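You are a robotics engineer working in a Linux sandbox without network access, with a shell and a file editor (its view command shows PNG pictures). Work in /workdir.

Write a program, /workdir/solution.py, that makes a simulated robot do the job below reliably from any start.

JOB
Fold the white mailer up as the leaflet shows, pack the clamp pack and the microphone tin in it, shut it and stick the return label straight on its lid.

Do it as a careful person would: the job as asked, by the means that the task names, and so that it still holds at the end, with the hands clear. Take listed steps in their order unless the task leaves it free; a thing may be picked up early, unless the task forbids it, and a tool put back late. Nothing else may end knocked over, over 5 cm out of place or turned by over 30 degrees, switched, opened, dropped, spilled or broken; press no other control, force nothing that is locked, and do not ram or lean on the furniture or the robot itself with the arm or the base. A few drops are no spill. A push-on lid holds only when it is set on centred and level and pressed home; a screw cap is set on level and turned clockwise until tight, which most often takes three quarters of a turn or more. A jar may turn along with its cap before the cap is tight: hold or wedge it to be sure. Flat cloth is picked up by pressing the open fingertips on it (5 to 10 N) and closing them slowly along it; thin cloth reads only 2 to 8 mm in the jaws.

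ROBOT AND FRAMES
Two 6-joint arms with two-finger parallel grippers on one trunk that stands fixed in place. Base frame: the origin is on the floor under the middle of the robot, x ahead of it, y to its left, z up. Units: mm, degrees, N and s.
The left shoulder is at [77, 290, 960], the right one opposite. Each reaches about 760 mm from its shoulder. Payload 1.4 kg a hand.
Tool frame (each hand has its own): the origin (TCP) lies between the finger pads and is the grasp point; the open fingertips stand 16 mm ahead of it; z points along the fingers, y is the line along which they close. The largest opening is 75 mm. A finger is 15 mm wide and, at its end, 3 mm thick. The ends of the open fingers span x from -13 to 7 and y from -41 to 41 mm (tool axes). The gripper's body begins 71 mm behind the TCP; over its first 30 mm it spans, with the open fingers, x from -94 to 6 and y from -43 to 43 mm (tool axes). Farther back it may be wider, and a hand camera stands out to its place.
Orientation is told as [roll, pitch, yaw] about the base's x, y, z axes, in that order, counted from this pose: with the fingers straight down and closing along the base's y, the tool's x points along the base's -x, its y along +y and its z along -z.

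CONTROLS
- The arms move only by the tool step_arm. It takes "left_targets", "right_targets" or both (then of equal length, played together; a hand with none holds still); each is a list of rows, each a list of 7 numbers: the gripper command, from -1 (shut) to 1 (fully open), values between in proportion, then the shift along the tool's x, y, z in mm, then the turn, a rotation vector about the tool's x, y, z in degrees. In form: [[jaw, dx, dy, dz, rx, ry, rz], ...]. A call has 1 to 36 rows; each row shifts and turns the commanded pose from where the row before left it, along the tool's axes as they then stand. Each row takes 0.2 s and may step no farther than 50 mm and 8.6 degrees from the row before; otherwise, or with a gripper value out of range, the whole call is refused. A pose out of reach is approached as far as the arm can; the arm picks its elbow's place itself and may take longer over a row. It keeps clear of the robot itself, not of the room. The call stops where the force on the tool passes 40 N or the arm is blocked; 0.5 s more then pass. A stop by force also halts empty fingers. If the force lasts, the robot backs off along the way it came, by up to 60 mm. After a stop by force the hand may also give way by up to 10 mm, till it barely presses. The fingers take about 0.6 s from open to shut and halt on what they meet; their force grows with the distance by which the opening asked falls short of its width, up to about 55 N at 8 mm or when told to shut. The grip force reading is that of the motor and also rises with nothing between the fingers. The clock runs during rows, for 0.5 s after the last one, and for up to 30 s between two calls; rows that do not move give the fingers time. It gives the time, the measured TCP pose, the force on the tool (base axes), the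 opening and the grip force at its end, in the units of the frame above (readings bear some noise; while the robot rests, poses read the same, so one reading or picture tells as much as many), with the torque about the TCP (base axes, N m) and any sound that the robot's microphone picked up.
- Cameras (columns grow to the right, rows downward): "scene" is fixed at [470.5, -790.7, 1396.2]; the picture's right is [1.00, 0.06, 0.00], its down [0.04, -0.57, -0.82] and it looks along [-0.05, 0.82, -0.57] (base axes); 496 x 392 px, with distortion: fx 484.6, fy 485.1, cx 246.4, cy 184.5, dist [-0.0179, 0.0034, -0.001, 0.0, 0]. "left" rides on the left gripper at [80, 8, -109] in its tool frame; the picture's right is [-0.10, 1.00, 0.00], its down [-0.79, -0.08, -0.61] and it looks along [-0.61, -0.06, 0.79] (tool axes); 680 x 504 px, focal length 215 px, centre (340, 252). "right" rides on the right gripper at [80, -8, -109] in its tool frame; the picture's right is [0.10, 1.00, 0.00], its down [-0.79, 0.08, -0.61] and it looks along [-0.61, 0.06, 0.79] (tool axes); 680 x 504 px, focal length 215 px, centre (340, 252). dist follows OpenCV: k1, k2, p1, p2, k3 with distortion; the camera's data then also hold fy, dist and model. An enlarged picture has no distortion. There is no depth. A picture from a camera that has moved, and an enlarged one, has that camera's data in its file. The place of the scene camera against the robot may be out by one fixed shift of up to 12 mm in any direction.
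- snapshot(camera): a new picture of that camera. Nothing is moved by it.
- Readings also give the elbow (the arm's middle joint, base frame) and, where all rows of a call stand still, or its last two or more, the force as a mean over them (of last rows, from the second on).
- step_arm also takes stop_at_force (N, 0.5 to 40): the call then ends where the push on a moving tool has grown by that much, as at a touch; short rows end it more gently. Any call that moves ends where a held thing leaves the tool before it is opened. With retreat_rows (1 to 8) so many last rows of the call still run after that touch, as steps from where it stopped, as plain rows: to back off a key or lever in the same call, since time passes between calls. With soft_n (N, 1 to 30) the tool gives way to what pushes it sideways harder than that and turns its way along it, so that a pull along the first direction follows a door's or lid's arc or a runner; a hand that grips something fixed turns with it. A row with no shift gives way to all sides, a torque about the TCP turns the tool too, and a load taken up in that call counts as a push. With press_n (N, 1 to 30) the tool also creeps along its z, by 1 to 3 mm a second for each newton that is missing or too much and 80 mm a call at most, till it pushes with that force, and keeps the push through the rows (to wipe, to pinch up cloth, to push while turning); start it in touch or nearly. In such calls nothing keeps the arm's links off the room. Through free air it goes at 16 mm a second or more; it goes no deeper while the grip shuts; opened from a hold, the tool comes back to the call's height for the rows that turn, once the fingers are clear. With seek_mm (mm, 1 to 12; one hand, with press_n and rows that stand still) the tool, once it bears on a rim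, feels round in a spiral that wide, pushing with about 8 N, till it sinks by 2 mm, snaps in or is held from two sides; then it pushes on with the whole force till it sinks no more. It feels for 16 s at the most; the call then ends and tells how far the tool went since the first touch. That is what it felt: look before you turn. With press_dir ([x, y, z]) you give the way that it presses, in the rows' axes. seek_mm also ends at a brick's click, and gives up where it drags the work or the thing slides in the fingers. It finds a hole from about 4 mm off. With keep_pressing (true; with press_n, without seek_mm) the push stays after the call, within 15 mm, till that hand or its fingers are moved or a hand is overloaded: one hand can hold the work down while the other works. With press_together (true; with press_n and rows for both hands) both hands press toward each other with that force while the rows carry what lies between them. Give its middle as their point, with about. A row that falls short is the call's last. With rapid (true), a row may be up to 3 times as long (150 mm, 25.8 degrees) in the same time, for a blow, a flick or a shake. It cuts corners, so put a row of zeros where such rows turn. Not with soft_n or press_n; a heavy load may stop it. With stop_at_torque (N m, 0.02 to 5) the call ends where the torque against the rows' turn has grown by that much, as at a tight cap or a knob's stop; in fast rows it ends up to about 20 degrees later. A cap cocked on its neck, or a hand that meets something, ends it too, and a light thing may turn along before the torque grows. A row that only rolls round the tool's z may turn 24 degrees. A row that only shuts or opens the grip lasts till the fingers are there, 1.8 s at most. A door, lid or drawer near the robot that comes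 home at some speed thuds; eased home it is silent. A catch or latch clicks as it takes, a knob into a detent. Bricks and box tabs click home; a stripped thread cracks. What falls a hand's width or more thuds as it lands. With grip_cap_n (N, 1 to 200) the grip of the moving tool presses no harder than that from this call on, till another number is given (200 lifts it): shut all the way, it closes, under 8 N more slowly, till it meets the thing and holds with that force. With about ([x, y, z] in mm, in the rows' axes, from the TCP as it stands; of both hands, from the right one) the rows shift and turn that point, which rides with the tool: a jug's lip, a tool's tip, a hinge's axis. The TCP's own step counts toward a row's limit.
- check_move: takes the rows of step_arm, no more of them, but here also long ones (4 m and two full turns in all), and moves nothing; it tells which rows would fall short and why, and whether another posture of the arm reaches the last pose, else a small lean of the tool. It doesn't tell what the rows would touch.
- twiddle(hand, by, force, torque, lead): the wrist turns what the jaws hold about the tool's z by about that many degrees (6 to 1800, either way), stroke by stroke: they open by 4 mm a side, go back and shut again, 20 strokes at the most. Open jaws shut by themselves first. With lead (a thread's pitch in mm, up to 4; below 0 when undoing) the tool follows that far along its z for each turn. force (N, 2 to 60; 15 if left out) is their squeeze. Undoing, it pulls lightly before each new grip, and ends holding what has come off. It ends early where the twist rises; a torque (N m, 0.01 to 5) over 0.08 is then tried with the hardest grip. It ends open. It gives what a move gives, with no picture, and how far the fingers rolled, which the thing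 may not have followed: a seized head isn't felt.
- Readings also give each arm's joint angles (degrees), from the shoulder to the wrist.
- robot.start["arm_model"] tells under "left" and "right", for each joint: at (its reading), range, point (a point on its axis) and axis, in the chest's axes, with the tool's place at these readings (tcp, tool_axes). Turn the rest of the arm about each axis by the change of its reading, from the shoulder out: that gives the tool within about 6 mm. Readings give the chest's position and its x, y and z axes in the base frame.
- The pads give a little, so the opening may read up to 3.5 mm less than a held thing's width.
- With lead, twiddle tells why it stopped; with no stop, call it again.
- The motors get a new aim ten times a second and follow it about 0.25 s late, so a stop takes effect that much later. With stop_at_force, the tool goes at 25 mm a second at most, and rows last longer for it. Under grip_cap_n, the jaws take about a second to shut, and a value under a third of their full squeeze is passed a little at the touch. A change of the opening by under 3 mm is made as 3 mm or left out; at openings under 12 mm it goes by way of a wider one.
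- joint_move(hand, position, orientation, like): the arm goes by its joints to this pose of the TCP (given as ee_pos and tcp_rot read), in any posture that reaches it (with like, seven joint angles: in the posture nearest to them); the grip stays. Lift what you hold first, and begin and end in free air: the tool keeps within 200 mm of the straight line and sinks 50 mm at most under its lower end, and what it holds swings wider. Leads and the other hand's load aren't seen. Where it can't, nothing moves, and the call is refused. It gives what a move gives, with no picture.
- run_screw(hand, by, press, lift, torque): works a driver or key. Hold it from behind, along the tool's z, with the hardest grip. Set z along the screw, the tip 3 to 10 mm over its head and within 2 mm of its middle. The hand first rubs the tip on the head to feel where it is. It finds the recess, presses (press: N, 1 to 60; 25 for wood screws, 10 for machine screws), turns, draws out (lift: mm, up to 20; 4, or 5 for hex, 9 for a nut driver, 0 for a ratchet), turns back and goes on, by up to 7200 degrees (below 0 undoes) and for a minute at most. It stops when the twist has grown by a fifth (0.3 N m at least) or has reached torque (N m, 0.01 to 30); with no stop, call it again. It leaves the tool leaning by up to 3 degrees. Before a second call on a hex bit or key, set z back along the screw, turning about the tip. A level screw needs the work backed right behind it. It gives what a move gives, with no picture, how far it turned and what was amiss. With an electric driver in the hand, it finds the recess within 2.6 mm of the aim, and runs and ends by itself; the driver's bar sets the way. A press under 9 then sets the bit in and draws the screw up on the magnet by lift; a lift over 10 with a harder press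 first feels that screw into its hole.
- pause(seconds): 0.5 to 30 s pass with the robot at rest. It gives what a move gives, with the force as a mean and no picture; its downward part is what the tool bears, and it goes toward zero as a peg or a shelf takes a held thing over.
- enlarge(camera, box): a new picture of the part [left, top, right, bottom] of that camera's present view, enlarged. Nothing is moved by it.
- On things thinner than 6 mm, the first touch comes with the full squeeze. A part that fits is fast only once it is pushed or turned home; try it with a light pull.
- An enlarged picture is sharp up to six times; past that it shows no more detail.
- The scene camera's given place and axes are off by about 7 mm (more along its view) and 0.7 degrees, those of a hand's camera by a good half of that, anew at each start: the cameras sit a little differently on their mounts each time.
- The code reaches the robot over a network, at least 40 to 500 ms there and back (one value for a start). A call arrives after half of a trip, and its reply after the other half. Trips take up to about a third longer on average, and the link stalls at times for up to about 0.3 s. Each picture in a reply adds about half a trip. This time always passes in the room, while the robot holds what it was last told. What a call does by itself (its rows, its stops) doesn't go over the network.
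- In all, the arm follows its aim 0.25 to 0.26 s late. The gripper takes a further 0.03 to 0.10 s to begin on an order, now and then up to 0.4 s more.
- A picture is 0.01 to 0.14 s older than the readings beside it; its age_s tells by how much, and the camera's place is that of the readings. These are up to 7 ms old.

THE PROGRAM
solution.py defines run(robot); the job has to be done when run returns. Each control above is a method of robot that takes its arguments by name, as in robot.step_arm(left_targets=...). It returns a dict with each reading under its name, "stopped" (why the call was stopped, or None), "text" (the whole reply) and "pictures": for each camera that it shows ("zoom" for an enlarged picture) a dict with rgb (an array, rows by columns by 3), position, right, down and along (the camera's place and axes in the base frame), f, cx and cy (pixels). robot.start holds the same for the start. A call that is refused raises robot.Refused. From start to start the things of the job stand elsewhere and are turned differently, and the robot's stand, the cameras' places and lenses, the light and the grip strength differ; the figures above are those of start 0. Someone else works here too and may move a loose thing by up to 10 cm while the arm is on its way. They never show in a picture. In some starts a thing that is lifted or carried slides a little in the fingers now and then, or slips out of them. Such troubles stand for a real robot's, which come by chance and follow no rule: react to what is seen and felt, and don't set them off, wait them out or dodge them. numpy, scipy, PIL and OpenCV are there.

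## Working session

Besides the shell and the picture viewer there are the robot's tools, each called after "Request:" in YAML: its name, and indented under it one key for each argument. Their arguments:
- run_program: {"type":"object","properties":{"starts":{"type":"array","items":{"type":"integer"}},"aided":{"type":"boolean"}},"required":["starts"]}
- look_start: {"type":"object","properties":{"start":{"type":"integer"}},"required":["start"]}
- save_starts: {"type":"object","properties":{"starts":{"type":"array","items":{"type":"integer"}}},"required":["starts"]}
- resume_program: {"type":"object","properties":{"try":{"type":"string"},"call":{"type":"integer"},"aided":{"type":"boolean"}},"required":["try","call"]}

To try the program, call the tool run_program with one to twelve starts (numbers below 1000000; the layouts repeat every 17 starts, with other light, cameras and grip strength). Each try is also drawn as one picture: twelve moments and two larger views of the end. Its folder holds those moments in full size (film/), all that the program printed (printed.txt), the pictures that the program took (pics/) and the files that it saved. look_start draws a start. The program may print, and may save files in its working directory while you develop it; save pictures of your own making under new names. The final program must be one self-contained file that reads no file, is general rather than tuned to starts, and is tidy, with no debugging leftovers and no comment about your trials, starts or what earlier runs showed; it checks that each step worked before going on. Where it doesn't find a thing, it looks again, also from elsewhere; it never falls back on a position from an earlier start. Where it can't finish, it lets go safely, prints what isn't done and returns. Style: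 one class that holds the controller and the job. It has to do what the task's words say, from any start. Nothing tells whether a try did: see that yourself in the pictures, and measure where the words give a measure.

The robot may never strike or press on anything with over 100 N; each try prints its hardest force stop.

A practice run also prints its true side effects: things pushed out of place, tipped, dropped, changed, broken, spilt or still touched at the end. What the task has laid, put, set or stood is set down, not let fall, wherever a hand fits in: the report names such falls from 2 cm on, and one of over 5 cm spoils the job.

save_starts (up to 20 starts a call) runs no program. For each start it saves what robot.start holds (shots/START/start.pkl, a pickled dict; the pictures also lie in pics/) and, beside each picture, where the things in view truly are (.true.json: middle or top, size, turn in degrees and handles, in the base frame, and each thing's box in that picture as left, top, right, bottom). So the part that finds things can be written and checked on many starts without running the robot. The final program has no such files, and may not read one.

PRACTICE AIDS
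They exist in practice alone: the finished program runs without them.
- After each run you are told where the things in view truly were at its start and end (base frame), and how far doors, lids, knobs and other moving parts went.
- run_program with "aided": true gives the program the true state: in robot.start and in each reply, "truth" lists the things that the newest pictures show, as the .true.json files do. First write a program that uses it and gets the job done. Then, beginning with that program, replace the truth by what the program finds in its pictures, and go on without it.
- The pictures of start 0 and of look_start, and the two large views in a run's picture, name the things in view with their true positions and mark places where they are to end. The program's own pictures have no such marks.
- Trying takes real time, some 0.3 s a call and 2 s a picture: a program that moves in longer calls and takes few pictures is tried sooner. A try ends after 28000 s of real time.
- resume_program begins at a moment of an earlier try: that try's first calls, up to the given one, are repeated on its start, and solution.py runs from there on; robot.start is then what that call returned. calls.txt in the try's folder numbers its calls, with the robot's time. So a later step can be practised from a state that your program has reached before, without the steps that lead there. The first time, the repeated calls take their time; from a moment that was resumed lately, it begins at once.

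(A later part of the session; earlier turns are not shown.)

```bash
cd /workdir && wc -l dev/*.py | tail -70 | grep -v '/e[0-9]' && cat dev/core.py
```

```text
    17 dev/common.py
   498 dev/core.py
   100 dev/devtools.py
   210 dev/fit.py
    68 dev/flat.py
   478 dev/fold.py
   402 dev/fold_076.py
   402 dev/fold_078.py
   399 dev/fold_firm.py
   256 dev/fold_q.py
   273 dev/fold_q5.py
   228 dev/fold_w.py
   432 dev/job.py
    44 dev/kin.py
   125 dev/plan.py
    82 dev/see.py
    72 dev/things.py
  4954 total
import re
from contextlib import suppress
from functools import partial
from itertools import islice, product
from operator import itemgetter

import numpy as np
import cv2
from scipy.ndimage import distance_transform_edt
from scipy.optimize import least_squares
from scipy.spatial.transform import Rotation

HANDS = ('left', 'right')
SIDE = {'left': 1, 'right': -1}
OTHER = {'left': 'right', 'right': 'left'}
JOINTS = [0, 1, 3, 4, 5, 6]
DOWN = np.diag([-1.0, 1.0, -1.0])
TIP = np.array([1.0, 0.0, 16.0])
STIFFNESS = np.array([80.0, 80.0, 80.0, 10.0, 10.0, 10.0])
TABLE = 740.0
CARD = 3.0
OPEN = 75.0
LID_TOP = 58.0
TRAY = 4.0
THING_TOP = 760.5
LABEL_TOP = 815.5
PACKING_LEAN = 29.0
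TUCK_JAW = 38.0
TUCK_BEND = 110.0
HALF_OUTLINE = [(260.3, 0), (260.3, 46), (258.8, 53.5), (254, 61.2), (246.5, 66.1), (239, 67.6), (210, 67.6), (209.5, 73.1),
                (202.5, 73.2), (185.5, 120.4), (154.2, 120.4), (141.4, 112.6), (130.8, 104.6), (122.1, 96.1), (116, 87.3),
                (113, 80.2), (107, 81.3), (105.6, 102.7), (91.3, 127.6), (59.2, 127.7), (55, 123.6), (53.3, 123.6), (53.3, 141.4),
                (49.1, 141.8), (45.9, 202.5), (10.3, 202.5), (7.8, 205.6), (-7.8, 205.6), (-10.3, 202.5), (-45.9, 202.5),
                (-49.1, 141.8), (-53.3, 141.4), (-53.3, 123.6), (-55, 123.6), (-59.2, 127.7), (-91.3, 127.6), (-105.6, 102.7),
                (-107, 81.3), (-109, 80.8), (-109, 11), (-103.4, 9.4), (-99.4, 5.4), (-98, 0)]
OUTLINE = np.array(HALF_OUTLINE + [(u, -v) for u, v in HALF_OUTLINE[-2:0:-1]])

UP = np.array([0.0, 0.0, 1.0])
CELL = 3.0
MAP = np.stack(np.meshgrid(np.arange(60, 820, CELL), np.arange(-570, 571, CELL), TABLE, indexing='ij'), -1)[:, :, 0]

# The panels of the blank, lying flat: u runs from the front wall to the lid and v to the left.
# name: (the panel that it hangs on, a point of its crease, the way it extends from there, its outline)
PANELS = {
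    'base': (None, (0, 0), (0, 0), [(51.4, 83.3), (-51.4, 83.3), (-51.4, -83.3), (51.4, -83.3)]),
    'front': ('base', (-51.4, 0), (-1, 0), [(-51.4, 80.8), (-109, 80.8), (-109, -80.8), (-51.4, -80.8)]),
    'back': ('base', (51.4, 0), (1, 0), [(108.6, 80.8), (51.4, 80.8), (51.4, -80.8), (108.6, -80.8)]),
    'lid': ('back', (108.6, 0), (1, 0), [(208.5, 73.1), (108.6, 73.1), (108.6, -73.1), (208.5, -73.1)]),
    'flap': ('lid', (208.5, 0), (1, 0), [(260.3, 46), (254, 61.2), (239, 67.6), (208.5, 67.6), (208.5, -67.6), (239, -67.6),
                                         (254, -61.2), (260.3, -46)])}
for hand, side in SIDE.items():
    for name, parent, crease, outline in (
            ('front ear', 'front', 80, [(-55, 80), (-55, 124), (-59.2, 127.7), (-91.3, 127.6), (-105.6, 102.7), (-107, 80)]),
            ('back ear', 'back', 80, [(107, 80), (105.6, 102.7), (91.3, 127.6), (59.2, 127.7), (55, 124), (55, 80)]),
            ('outer', 'base', 83.3, [(53.3, 83.3), (53.3, 140.3), (-53.3, 140.3), (-53.3, 83.3)]),
            ('top', hand + ' outer', 140.3, [(49.1, 140.3), (49.1, 147.1), (-49.1, 147.1), (-49.1, 140.3)]),
            ('inner', hand + ' top', 147.1, [(49, 147.1), (45.9, 202.5), (-45.9, 202.5), (-49, 147.1)]),
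            ('wing', 'lid', 71.7, [(203, 71.7), (185.5, 120.4), (154.2, 120.4), (130.8, 104.6), (116, 87.3), (110, 71.7)])):
        PANELS[hand + ' ' + name] = (parent, (0, side * crease), (0, side), [(u, side * v) for u, v in outline][::side])

# name: (its outline from above, the weights of red, green and blue that bring it out)
RECTANGLE = np.array([(1, 1), (-1, 1), (-1, -1), (1, -1)]) / 2
THINGS = {'clamp pack': (RECTANGLE * (56, 40), (1.6, 0, -1.6)),
          'microphone tin': (24 * np.array([(np.cos(a), np.sin(a)) for a in np.radians(range(0, 360, 10))]), (-5, 3, 2)),
          'return label': (RECTANGLE * (85, 60), (0, 0, 1.1))}


def turn(x=0.0, y=0.0, z=0.0):
    """The rotation matrix of a rotation vector in degrees."""
    return Rotation.from_rotvec([x, y, z], degrees=True).as_matrix()


def turn_of(R):
    """The rotation vector, in degrees, of a rotation matrix."""
    return Rotation.from_matrix(R).as_rotvec(degrees=True)


def unit(v):
    return np.asarray(v, float) / np.linalg.norm(v)


class MailerJob:
    def __init__(self, robot):
        self.robot = robot
        self.state = robot.start
        self.arm = {h: self.read_arm(h) for h in HANDS}
        self.offset = {h: np.zeros(6) for h in HANDS}
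        self.command = {h: self.reading(h) for h in HANDS}
        self.goal = {h: self.full(self.tip(h)) for h in HANDS}
        self.jaw = {h: self.state[h + '_grip_width'] for h in HANDS}
        self.given_mount = {}
        for h in HANDS:
            p, R = self.reading(h)
            cp, cR = self.given_camera(self.state['pictures'][h])
            self.given_mount[h] = (R.T @ (cp - p), R.T @ cR)
        self.mount = dict(self.given_mount)
        self.white, self.lens = {}, {}
        for camera, picture in self.state['pictures'].items():
            rgb = cv2.blur(picture['rgb'], (3, 3))
            self.white[camera] = np.median(rgb[rgb[..., 2] >= np.percentile(rgb[..., 2], 97)], axis=0).astype(np.float32)
            self.lens[camera] = dict(zip('pR', self.given_camera(picture)), size=np.array(rgb.shape[1::-1]),
                                     **{key: picture[key] for key in ('f', 'cx', 'cy')})
        self.box_p, self.box_R = np.zeros(3), np.eye(3)
        self.angle = dict.fromkeys(PANELS, 0.0)
        self.rim = self.blank_edges()
        self.carries = np.array([[self.hangs_on(b, a) for b in PANELS] for a in PANELS])
        self.grips = {}
        self.clicks = 0
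        self.adrift = set()
        self.views = []
        self.room = None

    def call(self, control, **arguments):
        try:
            reply = getattr(self.robot, control)(**arguments)
        except self.robot.Refused as refusal:
< truncated lines 186-295 >
...         for i in range(parts):
                    R = command[h][1] @ turn(*(w * i / parts))
                    row = np.r_[np.clip(aim[h][2] / 37.5 - 1, -1, 1), R.T @ d / parts, w / parts]
                    rows[h].append([round(float(x), 5) for x in row])
                command[h] = aim[h][:2]
            index += [k] * parts
        return rows, index

    def hindrance(self, hand, poses):
        """What keeps the hand from going through these poses; empty if nothing does."""
        aims = self.track(hand, poses, 40, 8)
        if aims is None:
            return 'out of reach'
        rows = self.rows([{hand: aim} for aim in aims[::-1 - len(aims) // 36][::-1]], longest=100)[0]
        text = self.call('check_move', **{hand + '_targets': rows[hand]})['text']
        return text if 'short' in text else ''

    def reaches(self, hand, poses):
        return self.track(hand, poses, 40, 8, spare=6) is not None and not self.hindrance(hand, poses)

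    def off_body(self, hand, poses):
        """These poses, with the hand leaning away from the robot by as much as keeps it off the robot's body."""
        if any(min(p[0], p[0] - 130 * R[0, 2]) < 265 and p[2] < TABLE + 200 for p, R, *_ in poses):
            for lean in range(0, 19, 3):
                leaning = [(p, turn(y=lean) @ R, *more) for p, R, *more in poses]
                hindrance = self.hindrance(hand, leaning)
                if hindrance == 'out of reach':
                    break
                if 'body' not in hindrance:
                    if lean: self.log('   dodge', hand, lean)  # dev
                    return leaning
        return poses

    def move(self, left=None, right=None, jaw=None, step=30.0, swing=7.0, rest=0, **options):
        """Take the fingertips of one hand or both through lists of true poses; raises RuntimeError if they are stopped."""
        self.jaw.update(jaw or {})
        paths = {h: self.off_body(h, poses) for h, poses in zip(HANDS, (left, right)) if poses is not None}
        tracks = {h: self.track(h, poses, step, swing) for h, poses in paths.items()}
        if any(t is None for t in tracks.values()):
            raise RuntimeError('a pose is out of reach')
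        still = {h: (*self.command[h], self.jaw[h]) for h in HANDS}
        aims = [{h: t[min(k, len(t) - 1)] if t else still[h] for h, t in tracks.items()}
                for k in range(max(map(len, tracks.values())) + rest)]
        goals = {**self.goal, **{h: self.full(path[-1]) for h, path in paths.items() if path}}
        while aims:
            rows, index = self.rows(aims)
            done = index[36] if len(index) > 36 else len(aims)
            self.state = self.call('step_arm', **{h + '_targets': r[:np.searchsorted(index, done)] for h, r in rows.items()}, **options)
            stop = self.state['stopped'] or ''.join(re.findall('.*out of reach.*', self.state['text']))
            if not stop:
                for h, (p, R, width) in aims[done - 1].items():
                    self.command[h], self.jaw[h] = (p, R), width
                aims = aims[done:]
                continue
            row = re.search(r'row (\d+)', stop)
            done = index[min(int(row.group(1)), len(index)) - 1] if row else 0
            short = re.search(r'short by ([\d.]+) mm and ([\d.]+) degrees', stop)
            near = not self.state['stopped'] and short and float(short.group(1)) < 12 and float(short.group(2)) < 7
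            for h in HANDS if self.state['stopped'] else rows:
                self.command[h], self.goal[h] = aims[done][h][:2] if near else self.reading(h), self.full(self.tip(h))
                self.jaw[h] = aims[done].get(h, still[h])[2]
                self.adrift.add(h)
            if not near and 'left the tool' not in stop:
                raise RuntimeError(stop)
            aims = [{**still, **aim} for aim in aims[done + bool(near):]]
        self.goal = goals

    def anchor(self, hand):
        """After a stop the commanded pose is known only roughly; in free air, set it outright."""
        if hand in self.adrift:
            p, R = self.command[hand]
            with suppress(RuntimeError):
                self.state = self.call('joint_move', hand=hand, position=p.tolist(), like=list(self.state[hand + '_joint angles']),
                                       orientation=Rotation.from_matrix(R @ DOWN).as_euler('xyz', degrees=True).tolist())
                self.adrift.discard(hand)

    def go(self, hand, *poses, jaw=None, **options):
        self.move(**{hand: list(poses)}, jaw=None if jaw is None else {hand: jaw}, **options)

    def settle(self, hand, p, R, within=1.0, tries=3):
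        """Bring the fingertips to a pose, making up for the joints' friction."""
        for _ in range(tries):
            error = p - self.tip(hand)[0]
            if np.linalg.norm(error) < within:
                break
            self.go(hand, (self.goal[hand][0] + error, R, self.goal[hand][2]), rest=1)

    def guide(self, hand, poses):
        """Go from pose to pose, aiming beyond each by as much as the fingertips have been trailing."""
        lag = self.goal[hand][0] - self.tip(hand)[0]
        for p, *rest in poses:
            lag = np.clip(lag, -35, 35)
            self.go(hand, (p + lag, *rest), step=7, rest=1)
            lag = lag + 0.7 * (p - self.tip(hand)[0])

    def touch(self, hand, p, R, load):
        """The end of a path that comes gently onto a surface at p and then leans on it with this load."""
        load = self.full((p, R, load))[2]
        way = unit(load[:3])
        return ([(p - d * way, R) for d in (14, 9, 6, 4, 2, 0)] + [(p, R, load * f / np.linalg.norm(load[:3])) for f in (1, 2, 3, 3)]
                + [(p, R, load)])

    def width(self, hand):
        return self.state[hand + '_grip_width']

    def at(self, u, v, z):
        """The place in the room of a point in the mailer's frame, z above the table."""
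        return self.box_p + self.box_R @ np.array([u, v, z], float)

    def local(self, p):
        return self.box_R.T @ (p - self.box_p)

    # ---------------------------------------------------------------- cameras

    @staticmethod
    def given_camera(picture):
        axes = np.c_[picture['right'], picture['down'], picture['along']]
        return np.array(picture['position']), Rotation.from_matrix(axes).as_matrix()

    def camera(self, hand):
        p, R = self.tip(hand)
        return p + R @ (self.mount[hand][0] - TIP), R @ self.mount[hand][1]

    def look(self, camera, box=None):
        """A new picture, with the camera's pose as well as it is known."""
        if box is None:
            reply = self.call('snapshot', camera=camera)
        else:
            reply = self.call('enlarge', camera=camera, box=[int(round(b)) for b in box])
        picture = dict(next(iter(reply['pictures'].values())), camera=camera)
        picture['p'], picture['R'] = self.given_camera(picture)
        if camera != 'scene':
            picture['p'], picture['R'] = self.camera(camera)
        self.on_look(camera, picture, reply)
        return picture

    @staticmethod
    def project(picture, points):
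        X = (np.asarray(points, float) - picture['p']) @ picture['R']
        return np.array([picture['cx'], picture['cy']]) + picture['f'] * X[..., :2] / np.maximum(X[..., 2:], 1.0)

    @staticmethod
    def sample(image, uv):
        uv = (uv - 0.5).astype(np.float32)
        return cv2.remap(image, uv[..., 0], uv[..., 1], cv2.INTER_LINEAR, borderMode=cv2.BORDER_CONSTANT,
                         borderValue=(np.nan,) * 4)

    @staticmethod
    def rim_points(outline, step=6.0):
        """Points along a closed outline, with their outward normals."""
        points, normals = [], []
        for a, b in zip(outline, np.roll(outline, -1, 0)):
            length = np.linalg.norm(b - a)
            if length >= 7:
                t = (b - a) / length
                n = max(1, int((length - 4) / step))
                for s in (np.arange(n) + 0.5) / n * (length - 4) + 2:
                    points.append(a + t * s)
                    normals.append([t[1], -t[0]])
        return np.array(points), np.array(normals)

    def fit_blank(self, picture, reaches=(30, 20, 12, 6, 4, 3, 3)):
        """The pose of the flat blank in the camera's axes, from its outline, and the number of points that fit."""
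        R, t = picture['R'].T @ self.box_R, picture['R'].T @ (self.box_p - picture['p'])
        rgb = cv2.GaussianBlur(picture['rgb'].astype(np.float32), (0, 0), 0.7)
        rim, normal = self.rim_points(OUTLINE)
        outward = np.c_[normal, np.zeros(len(rim))]
        f, centre = picture['f'], np.array([picture['cx'], picture['cy']])

        def pixel(X):
            return centre + f * X[:, :2] / np.maximum(X[:, 2:], 1.0)

        for reach in reaches:
            facing = (((-R.T @ t)[:2] - rim) * normal).sum(1) > 0
            P = np.c_[rim, np.where(facing, 0.0, CARD)]
            X = P @ R.T + t
            uv = pixel(X)
            n = (pixel(X + np.cross([0, 0, 1], outward) @ R.T) - uv) @ np.array([[0, -1], [1, 0]])
            n *= (np.sign(((pixel(X + outward @ R.T) - uv) * n).sum(1)) / (np.linalg.norm(n, axis=1) + 1e-9))[:, None]
            s = np.arange(-reach - 3, reach + 3.01, 0.5)
            strip = self.sample(rgb, uv[:, None] + s[None, :, None] * n[:, None])
            red, blue = strip[..., 0], strip[..., 2]
            fall = np.nan_to_num(blue[:, 4:-8] - blue[:, 8:-4])
            inside, outside = blue[:, :-12], blue[:, 12:]
            valid = (outside < 0.5 * inside) & (outside < 0.62 * red[:, 12:]) & (inside > 0.55 * red[:, :-12]) & (inside > 50)
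            k = (fall * valid * np.exp(-0.5 * (s[6:-6] / reach) ** 2)).argmax(1)
            i = np.arange(len(k))
            good = (fall[i, k] * valid[i, k] > 15) & (X[:, 2] > 20) & (k > 0) & (k < fall.shape[1] - 1)
            if good.sum() < 20:
                return R, t, 0
            k = np.clip(k, 1, fall.shape[1] - 2)
            a, b, c = fall[i, k - 1], fall[i, k], fall[i, k + 1]
            shift = s[6:-6][k] + 0.5 * np.clip(0.5 * (a - c) / np.minimum(a - 2 * b + c, -1e-3), -1, 1)
            seen, n, P = (uv + n * shift[:, None])[good], n[good], P[good]
            for _ in range(6):
                X = P @ R.T + t
                r = ((seen - pixel(X)) * n).sum(1)
                g = f * np.c_[n / X[:, 2:], -(n * X[:, :2]).sum(1) / X[:, 2] ** 2]
                J = np.c_[np.cross(X, g), g]
                w = 1 / (1 + (r / max(0.5, reach / 6)) ** 2)
                dx = np.linalg.solve(J.T @ (J * w[:, None]) + np.diag([1e3] * 3 + [1e-2] * 3), J.T @ (w * r))
                M = Rotation.from_rotvec(dx[:3]).as_matrix()
                R, t = M @ R, M @ t + dx[3:]
        return R, t, int((np.abs(r) < 1).sum())

    # ---------------------------------------------------------------- calibration

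    def stance(self, hand, p, lean=0.0, side=0.0, roll=0.0):
        """An orientation whose fingers lean away from the shoulder by `lean` and point to the left by `side`."""
        away = p - self.arm[hand]['point'][0]
        return turn(z=np.degrees(np.arctan2(away[1], away[0]))) @ turn(side, -lean) @ turn(z=roll) @ DOWN

    def park(self, hand):
        return np.array([250.0, 330.0 * SIDE[hand], 985.0]), DOWN

    def view_blank(self):
        """Views of the flat blank in many postures: the picture, the readings and the blank's pose in the camera's axes."""
        views = []
        middle = np.clip(self.box_p, [320, -40, TABLE], [440, 40, TABLE])
        for h, s in SIDE.items():
            for u, v, z, lean, side, roll in ((-20, 90, 130, 5, 0, 20), (10, 20, 120, 25, -15, -70), (0, 40, 90, 15, 20, -85),
                                              (0, 90, 100, 0, 0, 0), (30, 30, 130, 30, 0, 10), (30, 20, 90, 20, -15, 75),
                                              (20, 70, 110, 10, 15, 85), (0, 20, 80, 15, 0, 30)):
                p = middle + [u, s * v, z]
                poses = ((p, self.stance(h, p, lean + more, s * side, s * roll)) for more in (0, 8, 16))
                pose = next((pose for pose in poses if self.reaches(h, [pose])), None)
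                if pose:
                    self.go(h, pose, jaw=0, rest=1)
                    picture = self.look(h)
                    R, t, n = self.fit_blank(picture)
                    if n > 60:
                        views.append((picture, *self.reading(h), self.joints(h), R, t))
            self.go(h, self.park(h), step=40)
        return views

    def calibrate(self):
        """Find the joints' offsets, the hand cameras' mounts and the blank's pose from views of the blank, and map the table."""
        def errors(x, batches):
            out = [x[:24] * np.tile([1.5] * 3 + [0.6] * 3 + [0.2] * 3 + [1.5] * 3, 2), 0.02 * x[24:]]
            for h, y in zip(HANDS, (x[:12], x[12:24])):
                self.offset[h] = y[:6] + [0, 0, 0.7, -1.6, 0, 0]
                self.mount[h] = (self.given_mount[h][0] + y[6:9], turn(*y[9:]) @ self.given_mount[h][1])
            for (box_p, box_R, views), y in zip(batches, x[24:].reshape(-1, 3)):
                self.box_p, self.box_R = box_p + [y[0], y[1], 0], turn(z=y[2]) @ box_R
                for picture, p, R, q, R_seen, t_seen in views:
                    h = picture['camera']
                    p, R = self.corrected(h, p, R, q, self.offset[h])
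                    M = self.box_R @ R_seen.T @ (R @ self.mount[h][1]).T
                    out.append(np.r_[self.box_p - M @ R @ (self.mount[h][0] + self.mount[h][1] @ t_seen) - p, 3 * turn_of(M)])
                    picture['R'] = self.box_R @ R_seen.T
                    picture['p'] = self.box_p - picture['R'] @ t_seen
            return np.concatenate(out)

        known = dict(self.offset), dict(self.mount)
        views = self.view_blank()
        batches = self.views + [(self.box_p, self.box_R, views)]
        fit = least_squares(errors, np.zeros(24 + 3 * len(batches)), loss='soft_l1', f_scale=2.0, args=(batches,))
        misses = np.linalg.norm(errors(fit.x, batches)[len(fit.x):].reshape(-1, 6), axis=1)[-len(views):]
        self.log('calibrated on %d views to' % len(views), np.sort(misses)[-4:], fit.x[:24])
        fitting = [view for view, miss in zip(views, misses) if miss < 5]
        if min(sum(view[0]['camera'] == h for view in fitting) for h in HANDS) < 5:
            self.offset, self.mount = known
            raise RuntimeError('the views of the blank do not agree')
        self.views.append((*batches[-1][:2], fitting))
        for h in HANDS:
            self.goal[h] = self.full(self.tip(h))
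        self.survey([view[0] for view in fitting] + [self.look(h) for h in HANDS])

    def facing(self, fingers, camera):
        """The orientation with the fingers along one direction and the camera toward another (mailer's axes)."""
        z = unit(fingers)
        x = unit(camera - (camera @ z) * z)
        return self.box_R @ np.c_[x, np.cross(z, x), z]
```

```bash
cd /workdir && cat dev/see.py && cat mk.py && cat dev/all.py && cat dev/devtools.py
```

```text
    # ---------------------------------------------------------------- the table from above

    def tones(self, picture):
        """The picture's colours as shares of the card's, and where it shows card and where wood."""
        rgb = cv2.GaussianBlur(picture['rgb'].astype(np.float32), (0, 0), 0.8) / self.white[picture['camera']]
        coolness = (rgb[..., 2] + 0.02) / (rgb[..., 0] + 0.02)
        return rgb, (rgb.min(2) > 0.5) & (coolness > 0.75), coolness < 0.55

    def from_above(self, picture, image, height=0.0):
        """What an image of this picture's size shows of each cell of the map, at a height above the table."""
        return np.nan_to_num(self.sample(image.astype(np.float32), self.project(picture, MAP + height * UP)))

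    @staticmethod
    def stencil(outline, size):
        """How much of each cell of a square lies inside an outline about its middle."""
        cells = np.zeros((8 * size + 4, 8 * size + 4), np.float32)
        cv2.fillPoly(cells, [np.round(4 * (outline[:, ::-1] + size) + 1.5).astype(np.int32)], 1)
        return cv2.resize(cells, None, fx=0.25, fy=0.25, interpolation=cv2.INTER_AREA)

    def find_blank(self, pictures):
        """Find the flat blank anywhere on the table; returns how well it matches, 1 being a perfect match."""
        votes = seen = 0
        for picture in pictures:
            _, card, wood = self.tones(picture)
            votes, seen = votes + self.from_above(picture, 1.0 * card - wood), seen + self.from_above(picture, card | wood)
        size, best = 100, -1.0
        votes = np.pad(votes / np.maximum(seen, 1), size)
        for yaw in range(-180, 180, 3):
            inside = self.stencil(OUTLINE @ turn(z=yaw)[:2, :2].T / CELL, size)
            around = cv2.dilate(inside, np.ones((21, 21), np.uint8)) - inside
            match = cv2.matchTemplate(votes, np.float32(inside / inside.sum() - around / around.sum()) / 2, cv2.TM_CCORR)
            if match.max() > best:
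                best, self.box_p, self.box_R = match.max(), MAP[np.unravel_index(match.argmax(), match.shape)], turn(z=yaw)
        return best

    def survey(self, pictures):
        """Map how far each spot of the table is from its edges and from other things than the flat blank."""
        blank = OUTLINE @ self.box_R[:2, :2].T + self.box_p[:2] - MAP[0, 0, :2]
        free = cv2.fillPoly(np.zeros(MAP.shape[:2], np.uint8), [np.int32(blank[:, ::-1] / CELL)], 1)
        free |= sum(self.from_above(picture, self.tones(picture)[2]) for picture in pictures) > 0.5
        free = cv2.morphologyEx(free, cv2.MORPH_CLOSE, np.ones((3, 3), np.uint8))
        _, parts, sizes, _ = cv2.connectedComponentsWithStats(1 - free)
        free[sizes[parts, cv2.CC_STAT_AREA] < 150] = 1
        _, parts, sizes, _ = cv2.connectedComponentsWithStats(cv2.morphologyEx(free, cv2.MORPH_OPEN, np.ones((19, 19), np.uint8)))
        free = parts == 1 + sizes[1:, cv2.CC_STAT_AREA].argmax()
        self.room = CELL * (distance_transform_edt(free) - distance_transform_edt(~free))

    def room_at(self, spots):
        cells = np.clip(np.round((spots - MAP[0, 0, :2]) / CELL).astype(int), 0, np.array(self.room.shape) - 1)
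        return self.room[cells[..., 0], cells[..., 1]]

    def place_for(self, x, y, back=261, left=206, right=206, hand=(), yaw=0):
        """The place nearest to (x, y) with room for the blank, as far as it extends to each side, and for a hand at these spots."""
        places = np.stack(np.meshgrid(np.arange(306, x + 16, CELL), y + np.arange(-75, 76, CELL)), -1).reshape(-1, 2)
        rim = self.rim_points(np.clip(OUTLINE, [-25, -right], [back, left]))[0]
        spots = np.vstack([rim, *hand]) @ turn(z=yaw)[:2, :2].T
        wanted = np.r_[np.where((np.abs(rim[:, 1]) > 100), 26, 12), [14] * len(hand)]
        cost = (np.maximum(wanted - self.room_at(places[:, None] + spots), 0) ** 2).sum(1) / 30
        cost += 0.15 * np.linalg.norm((places - [x, y]) * [1.5, 1], axis=1) + 0.5 * np.maximum(345 - places[:, 0], 0)
        return np.r_[places[cost.argmin()], TABLE]

    def route(self, target, swing):
        """Places and turns of the blank on the way to a target that keeps it clearest of other things."""
        yaw, rim = turn_of(self.box_R)[2], self.rim_points(OUTLINE)[0]
        s = np.linspace(0, 1, int(max(np.linalg.norm(target - self.box_p) / 8, abs(swing) / 3)) + 2)[:, None]
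        routes = [[(self.box_p + [x, y, 0] * (target - self.box_p), turn(z=yaw - w * swing)) for x, y, w in s + s * (1 - s) * haste]
                  for haste in product((0, 1, -1), repeat=3)]
        return min(routes, key=lambda route: sum(np.maximum(8 - self.room_at(p[:2] + rim @ R[:2, :2].T), 0).max() ** 2 for p, R in route))

    def locate_blank(self):
        """Find the flat blank from the parked hands, or else from farther out."""
        for x in (0, 120):
            for h in HANDS:
                p, R = self.park(h)
                self.go(h, (p + [x, 0, 0], turn(y=-x / 6) @ R), jaw=0, step=40, rest=1)
                self.anchor(h)
            match = self.find_blank([self.look(camera) for camera in (*HANDS, 'scene')])
            self.log('blank', match, self.box_p, turn_of(self.box_R)[2])
            if match > 0.45:
                return self.see([self.view(h) for h in HANDS]) if self.views else None
        raise RuntimeError('the blank is not to be seen')
import sys,base64,glob,pickle
# mk.py exp.py [run:call]
src=''.join(open('/workdir/dev/'+f).read() for f in ('core.py','see.py','fit.py','things.py','fold.py','job.py','devtools.py'))
mark=b''
if len(sys.argv)>2:
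    r,c=sys.argv[2].split(':'); d=sorted(glob.glob('/workdir/runs/'+r) or glob.glob('/workdir/runs/'+r+'*'))[-1]; S=pickle.load(open(d+'/snap.pkl','rb')); mark=pickle.dumps(S[int(c)])
src+=f'\nMARK={base64.b64encode(mark).decode()!r}\n'+open(sys.argv[1]).read()
compile(src,'solution.py','exec'); open('/workdir/solution.py','w').write(src)
def experiment(s):
    s.work()

import pickle, base64, zlib, time
np.set_printoptions(precision=1, suppress=True, linewidth=200)
SHORT={'front':'F','back':'B','lid':'lid','flap':'flap','left front ear':'LFe','right front ear':'RFe','left back ear':'LBe','right back ear':'RBe','left outer':'Lo','right outer':'Ro','left top':'Lt','right top':'Rt','left inner':'Li','right inner':'Ri','left wing':'Lw','right wing':'Rw'}
HIST=[]; SEES=[]; MATCHES=[]; SNAP={}; PICS=[]; LINES=[]
def plain(k): return k.replace('white mailer ','').replace(' wall top',' top').replace(' wall','').replace('tuck ','').replace('lid wing','wing')
class Dev(MailerJob):
    quality=0
    def __init__(s, robot):
        s.ncall=0; s.tag=''; s.known={}
        class W:
            def __getattr__(w, n):
                a=getattr(robot,n)
                if n in ('start','Refused'): return a
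                def f(**k):
                    s.ncall+=1; r=a(**k)
                    if r.get('truth') is not None: s.truth=r['truth']
                    for line in r['text'].split('\n'):
                        if n!='check_move' and any(x in line for x in ('sound','heard','click','stopped','reach','thud')): s.log('   !',s.ncall,line[:130])
                    return r
                return f
        st=dict(robot.start)
        if 'arm_model' not in st or 'left' not in st.get('pictures',{}) or st['time']>0:
            s.robot=W(); s.state=st; s.truth=st.get('truth'); return
        super().__init__(W()); s.truth=st.get('truth')
    def log(s,*a): LINES.append(' '.join(str(x) for x in a))
    def on_look(s, camera, picture, reply):
        pic={k:v for k,v in picture.items() if k!='rgb'}; pic['jpg']=cv2.imencode('.jpg',picture['rgb'][...,::-1],[cv2.IMWRITE_JPEG_QUALITY,96,cv2.IMWRITE_JPEG_SAMPLING_FACTOR,cv2.IMWRITE_JPEG_SAMPLING_FACTOR_444])[1]
        import sys as _s; f=_s._getframe(); names=[]
        while f: names.append(f.f_code.co_name); f=f.f_back
        s.tag=' '.join([n for n in names if n not in ('on_look','look','look_at','view','<listcomp>','<genexpr>')][:2][::-1])
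        PICS.append(dict(tag=s.tag,call=s.ncall,cam=camera,pic=pic,truth=reply.get('truth'),box=(s.box_p,s.box_R),tips={h:s.tip(h) for h in HANDS},jaw={h:s.state[h+'_grip_width'] for h in HANDS},q={h:s.joints(h) for h in HANDS},ang=dict(s.angle),gauge=getattr(s,'gauge',None),grips=list(s.grips)))
    def move(s,*a,**k):
        try: super().move(*a,**k)
        finally:
            s.snap(); HIST.append(dict(call=s.ncall,r=None,cmd=dict(s.command),goal=dict(s.goal),state={k:v for k,v in s.state.items() if k not in ('pictures','truth')}))
    def T(s): return {plain(t['name']):t for t in s.truth or []}
    def ang(s):
        T=s.T(); o=' '.join(f"{v}={T[k]['now']:.0f}" for k,v in SHORT.items() if k in T and abs(T[k]['now'])>0.6)
        if 'white mailer' in T: c,y,t=s.true_box(); c=s.local(c); o+=f" |box {c[0]:.0f},{c[1]:.0f},{c[2]:.0f} y{(y-turn_of(s.box_R)[2]+90)%180-90:.0f} t{t}"
        return o
    def say(s, tag, *hands):
        o=f'{s.ncall:3d} {tag}'
        for h in hands:
            f=lambda a,d=0:','.join(f'{x:.{d}f}' for x in a); t=s.local(s.tip(h)[0])
            o+=f" {h[0].upper()}({f(t)}) d({f(s.local(s.goal[h][0])-t)}) r({f(s.box_R.T@turn_of(s.goal[h][1]@s.tip(h)[1].T))}) F({f(s.box_R.T@s.force(h))}) w{s.state[h+'_grip_width']:.0f}"
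        if tag[0]=='>': o+=f' @{s.box_p[0]:.0f},{s.box_p[1]:.0f},{turn_of(s.box_R)[2]:.0f}'
        s.log(o,s.ang()); s.snap()
    def peek(s,h):
        if getattr(s,'peeking',0):
            u,v=s.project(s.lens['scene'],s.tip(h)[0]+A(25,0,-5)); s.look('scene',(max(u-62,0),v-49,max(u-62,0)+124,v+49)); s.gather(1); t=s.T().get('return label')
            if t: s.log('   label from tip',s.gauged(t['centre'])-s.tip(h)[0],t['yaw'],t['tilt'])
    def zoom(s, P, half, cam='scene'): return s.look_at(cam,P,half) if cam!='scene' else s.look('scene')
    def gauged(s,p): g=getattr(s,'gauge',(0,A(0,0,0))); return turn(z=g[0])@np.array(p,float)+g[1]
    def true_box(s):
        m=s.T()['white mailer']; return s.gauged(m['centre']),m['yaw']+90+getattr(s,'gauge',(0,))[0],m['tilt']
    def calibrate(s):
        super().calibrate(); T={}
        for p in PICS[-3:]: T.update({t['name']:t for t in p['truth'] or []})
        if 'white mailer' in T:
            m=T['white mailer']; d=(turn_of(s.box_R)[2]-m['yaw']-90+90)%180-90; s.gauge=(d,np.r_[(s.box_p-turn(z=d)@np.array(m['centre']))[:2],0]); s.log('gauge %.1f'%d,s.box_p[:2]-m['centre'][:2])
        s.roomz=zlib.compress(np.clip(s.room,-99,99).astype(np.int8).tobytes()); s.snap()
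    def gather(s,n):
        T={}
        for p in PICS[-n:]: T.update({plain(t['name']):t for t in p['truth'] or []})
        s.truth=list(T.values()) or s.truth
    def see(s,pictures,*doubtful,play=180):
        n=len(pictures); SEES.append(dict(pics=list(range(len(PICS)-n,len(PICS))),doubt=doubtful,play=play,box=(s.box_p,s.box_R),ang=dict(s.angle))); s.gather(n); p0=s.box_p
        try: super().see(pictures,*doubtful,play=play)
        finally:
            T=s.T(); e=''
            if 'white mailer' in T: c,y,t=s.true_box(); c=s.local(c); e=f"err {c[0]:.0f},{c[1]:.0f},{(y-turn_of(s.box_R)[2]+90)%180-90:.0f}"
            s.log(f"{s.ncall:3d}   see q{s.quality:.2f} moved {np.linalg.norm(s.box_p-p0):.0f} {e}",' '.join(f"{SHORT[k]}={s.angle[k]:.0f}"+(f"/{T[k]['now']:.0f}" if k in T else '') for k in doubtful)); s.snap()
    def match(s,picture,name,*a):
        r=super().match(picture,name,*a); k=[i for i,p in enumerate(PICS) if p['pic']['p'] is picture['p']]
        MATCHES.append((k[-1] if k else None,name,a,r)); t=k and {t['name']:t for t in PICS[k[-1]]['truth'] or []}.get(name)
        if t: s.log(f"{s.ncall:3d}   match {name} {r[0]:.2f} err",s.box_R.T@(r[1]-s.gauged(t['centre'])),'true yaw %.0f tilt %.0f'%(t['yaw']+s.gauge[0]-turn_of(s.box_R)[2],t['tilt']))
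        return r
    def force(s,h): return np.array(s.state[h+'_ft_force'])
    def snap(s):
        d={k:v for k,v in s.__dict__.items() if k not in ('robot','state','truth','views','room','roomz','rim','carries')}
        d['grips']={h:getattr(b,'__name__','by_ear') for h,b in s.grips.items()}
        d['state']={k:v for k,v in s.state.items() if k not in ('pictures','truth','arm_model')}
        SNAP[s.ncall]=(zlib.compress(pickle.dumps(d)),getattr(s,'roomz',None))
    def restore(s,mark):
        d,s.roomz=mark; s.__dict__.update(pickle.loads(zlib.decompress(d))); s.views=[]; s.rim=s.blank_edges(); s.carries=np.array([[s.hangs_on(b,a) for b in PANELS] for a in PANELS])
        s.grips={h:getattr(s,b) for h,b in s.grips.items()}
        if s.roomz: s.room=np.frombuffer(zlib.decompress(s.roomz),np.int8).reshape(MAP.shape[:2]).astype(float)
def run(robot):
    s=Dev(robot)
    try:
        if MARK: s.restore(pickle.loads(base64.b64decode(MARK)))
        experiment(s)
    except Exception as e:
        import traceback; s.log('ERR',e,[f'{f.name}:{f.lineno}' for f in traceback.extract_tb(e.__traceback__)][2:])
    finally:
        pickle.dump((PICS,s.white,SEES,MATCHES),open('log.pkl','wb')); pickle.dump(SNAP,open('snap.pkl','wb')); pickle.dump((HIST,s.arm),open('hist.pkl','wb')); open('lines.txt','w').write('\n'.join(LINES)+'\n')
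def sd(a): return np.sin(np.radians(a))
def cd(a): return np.cos(np.radians(a))
A=lambda *a: np.array(a,float)
```

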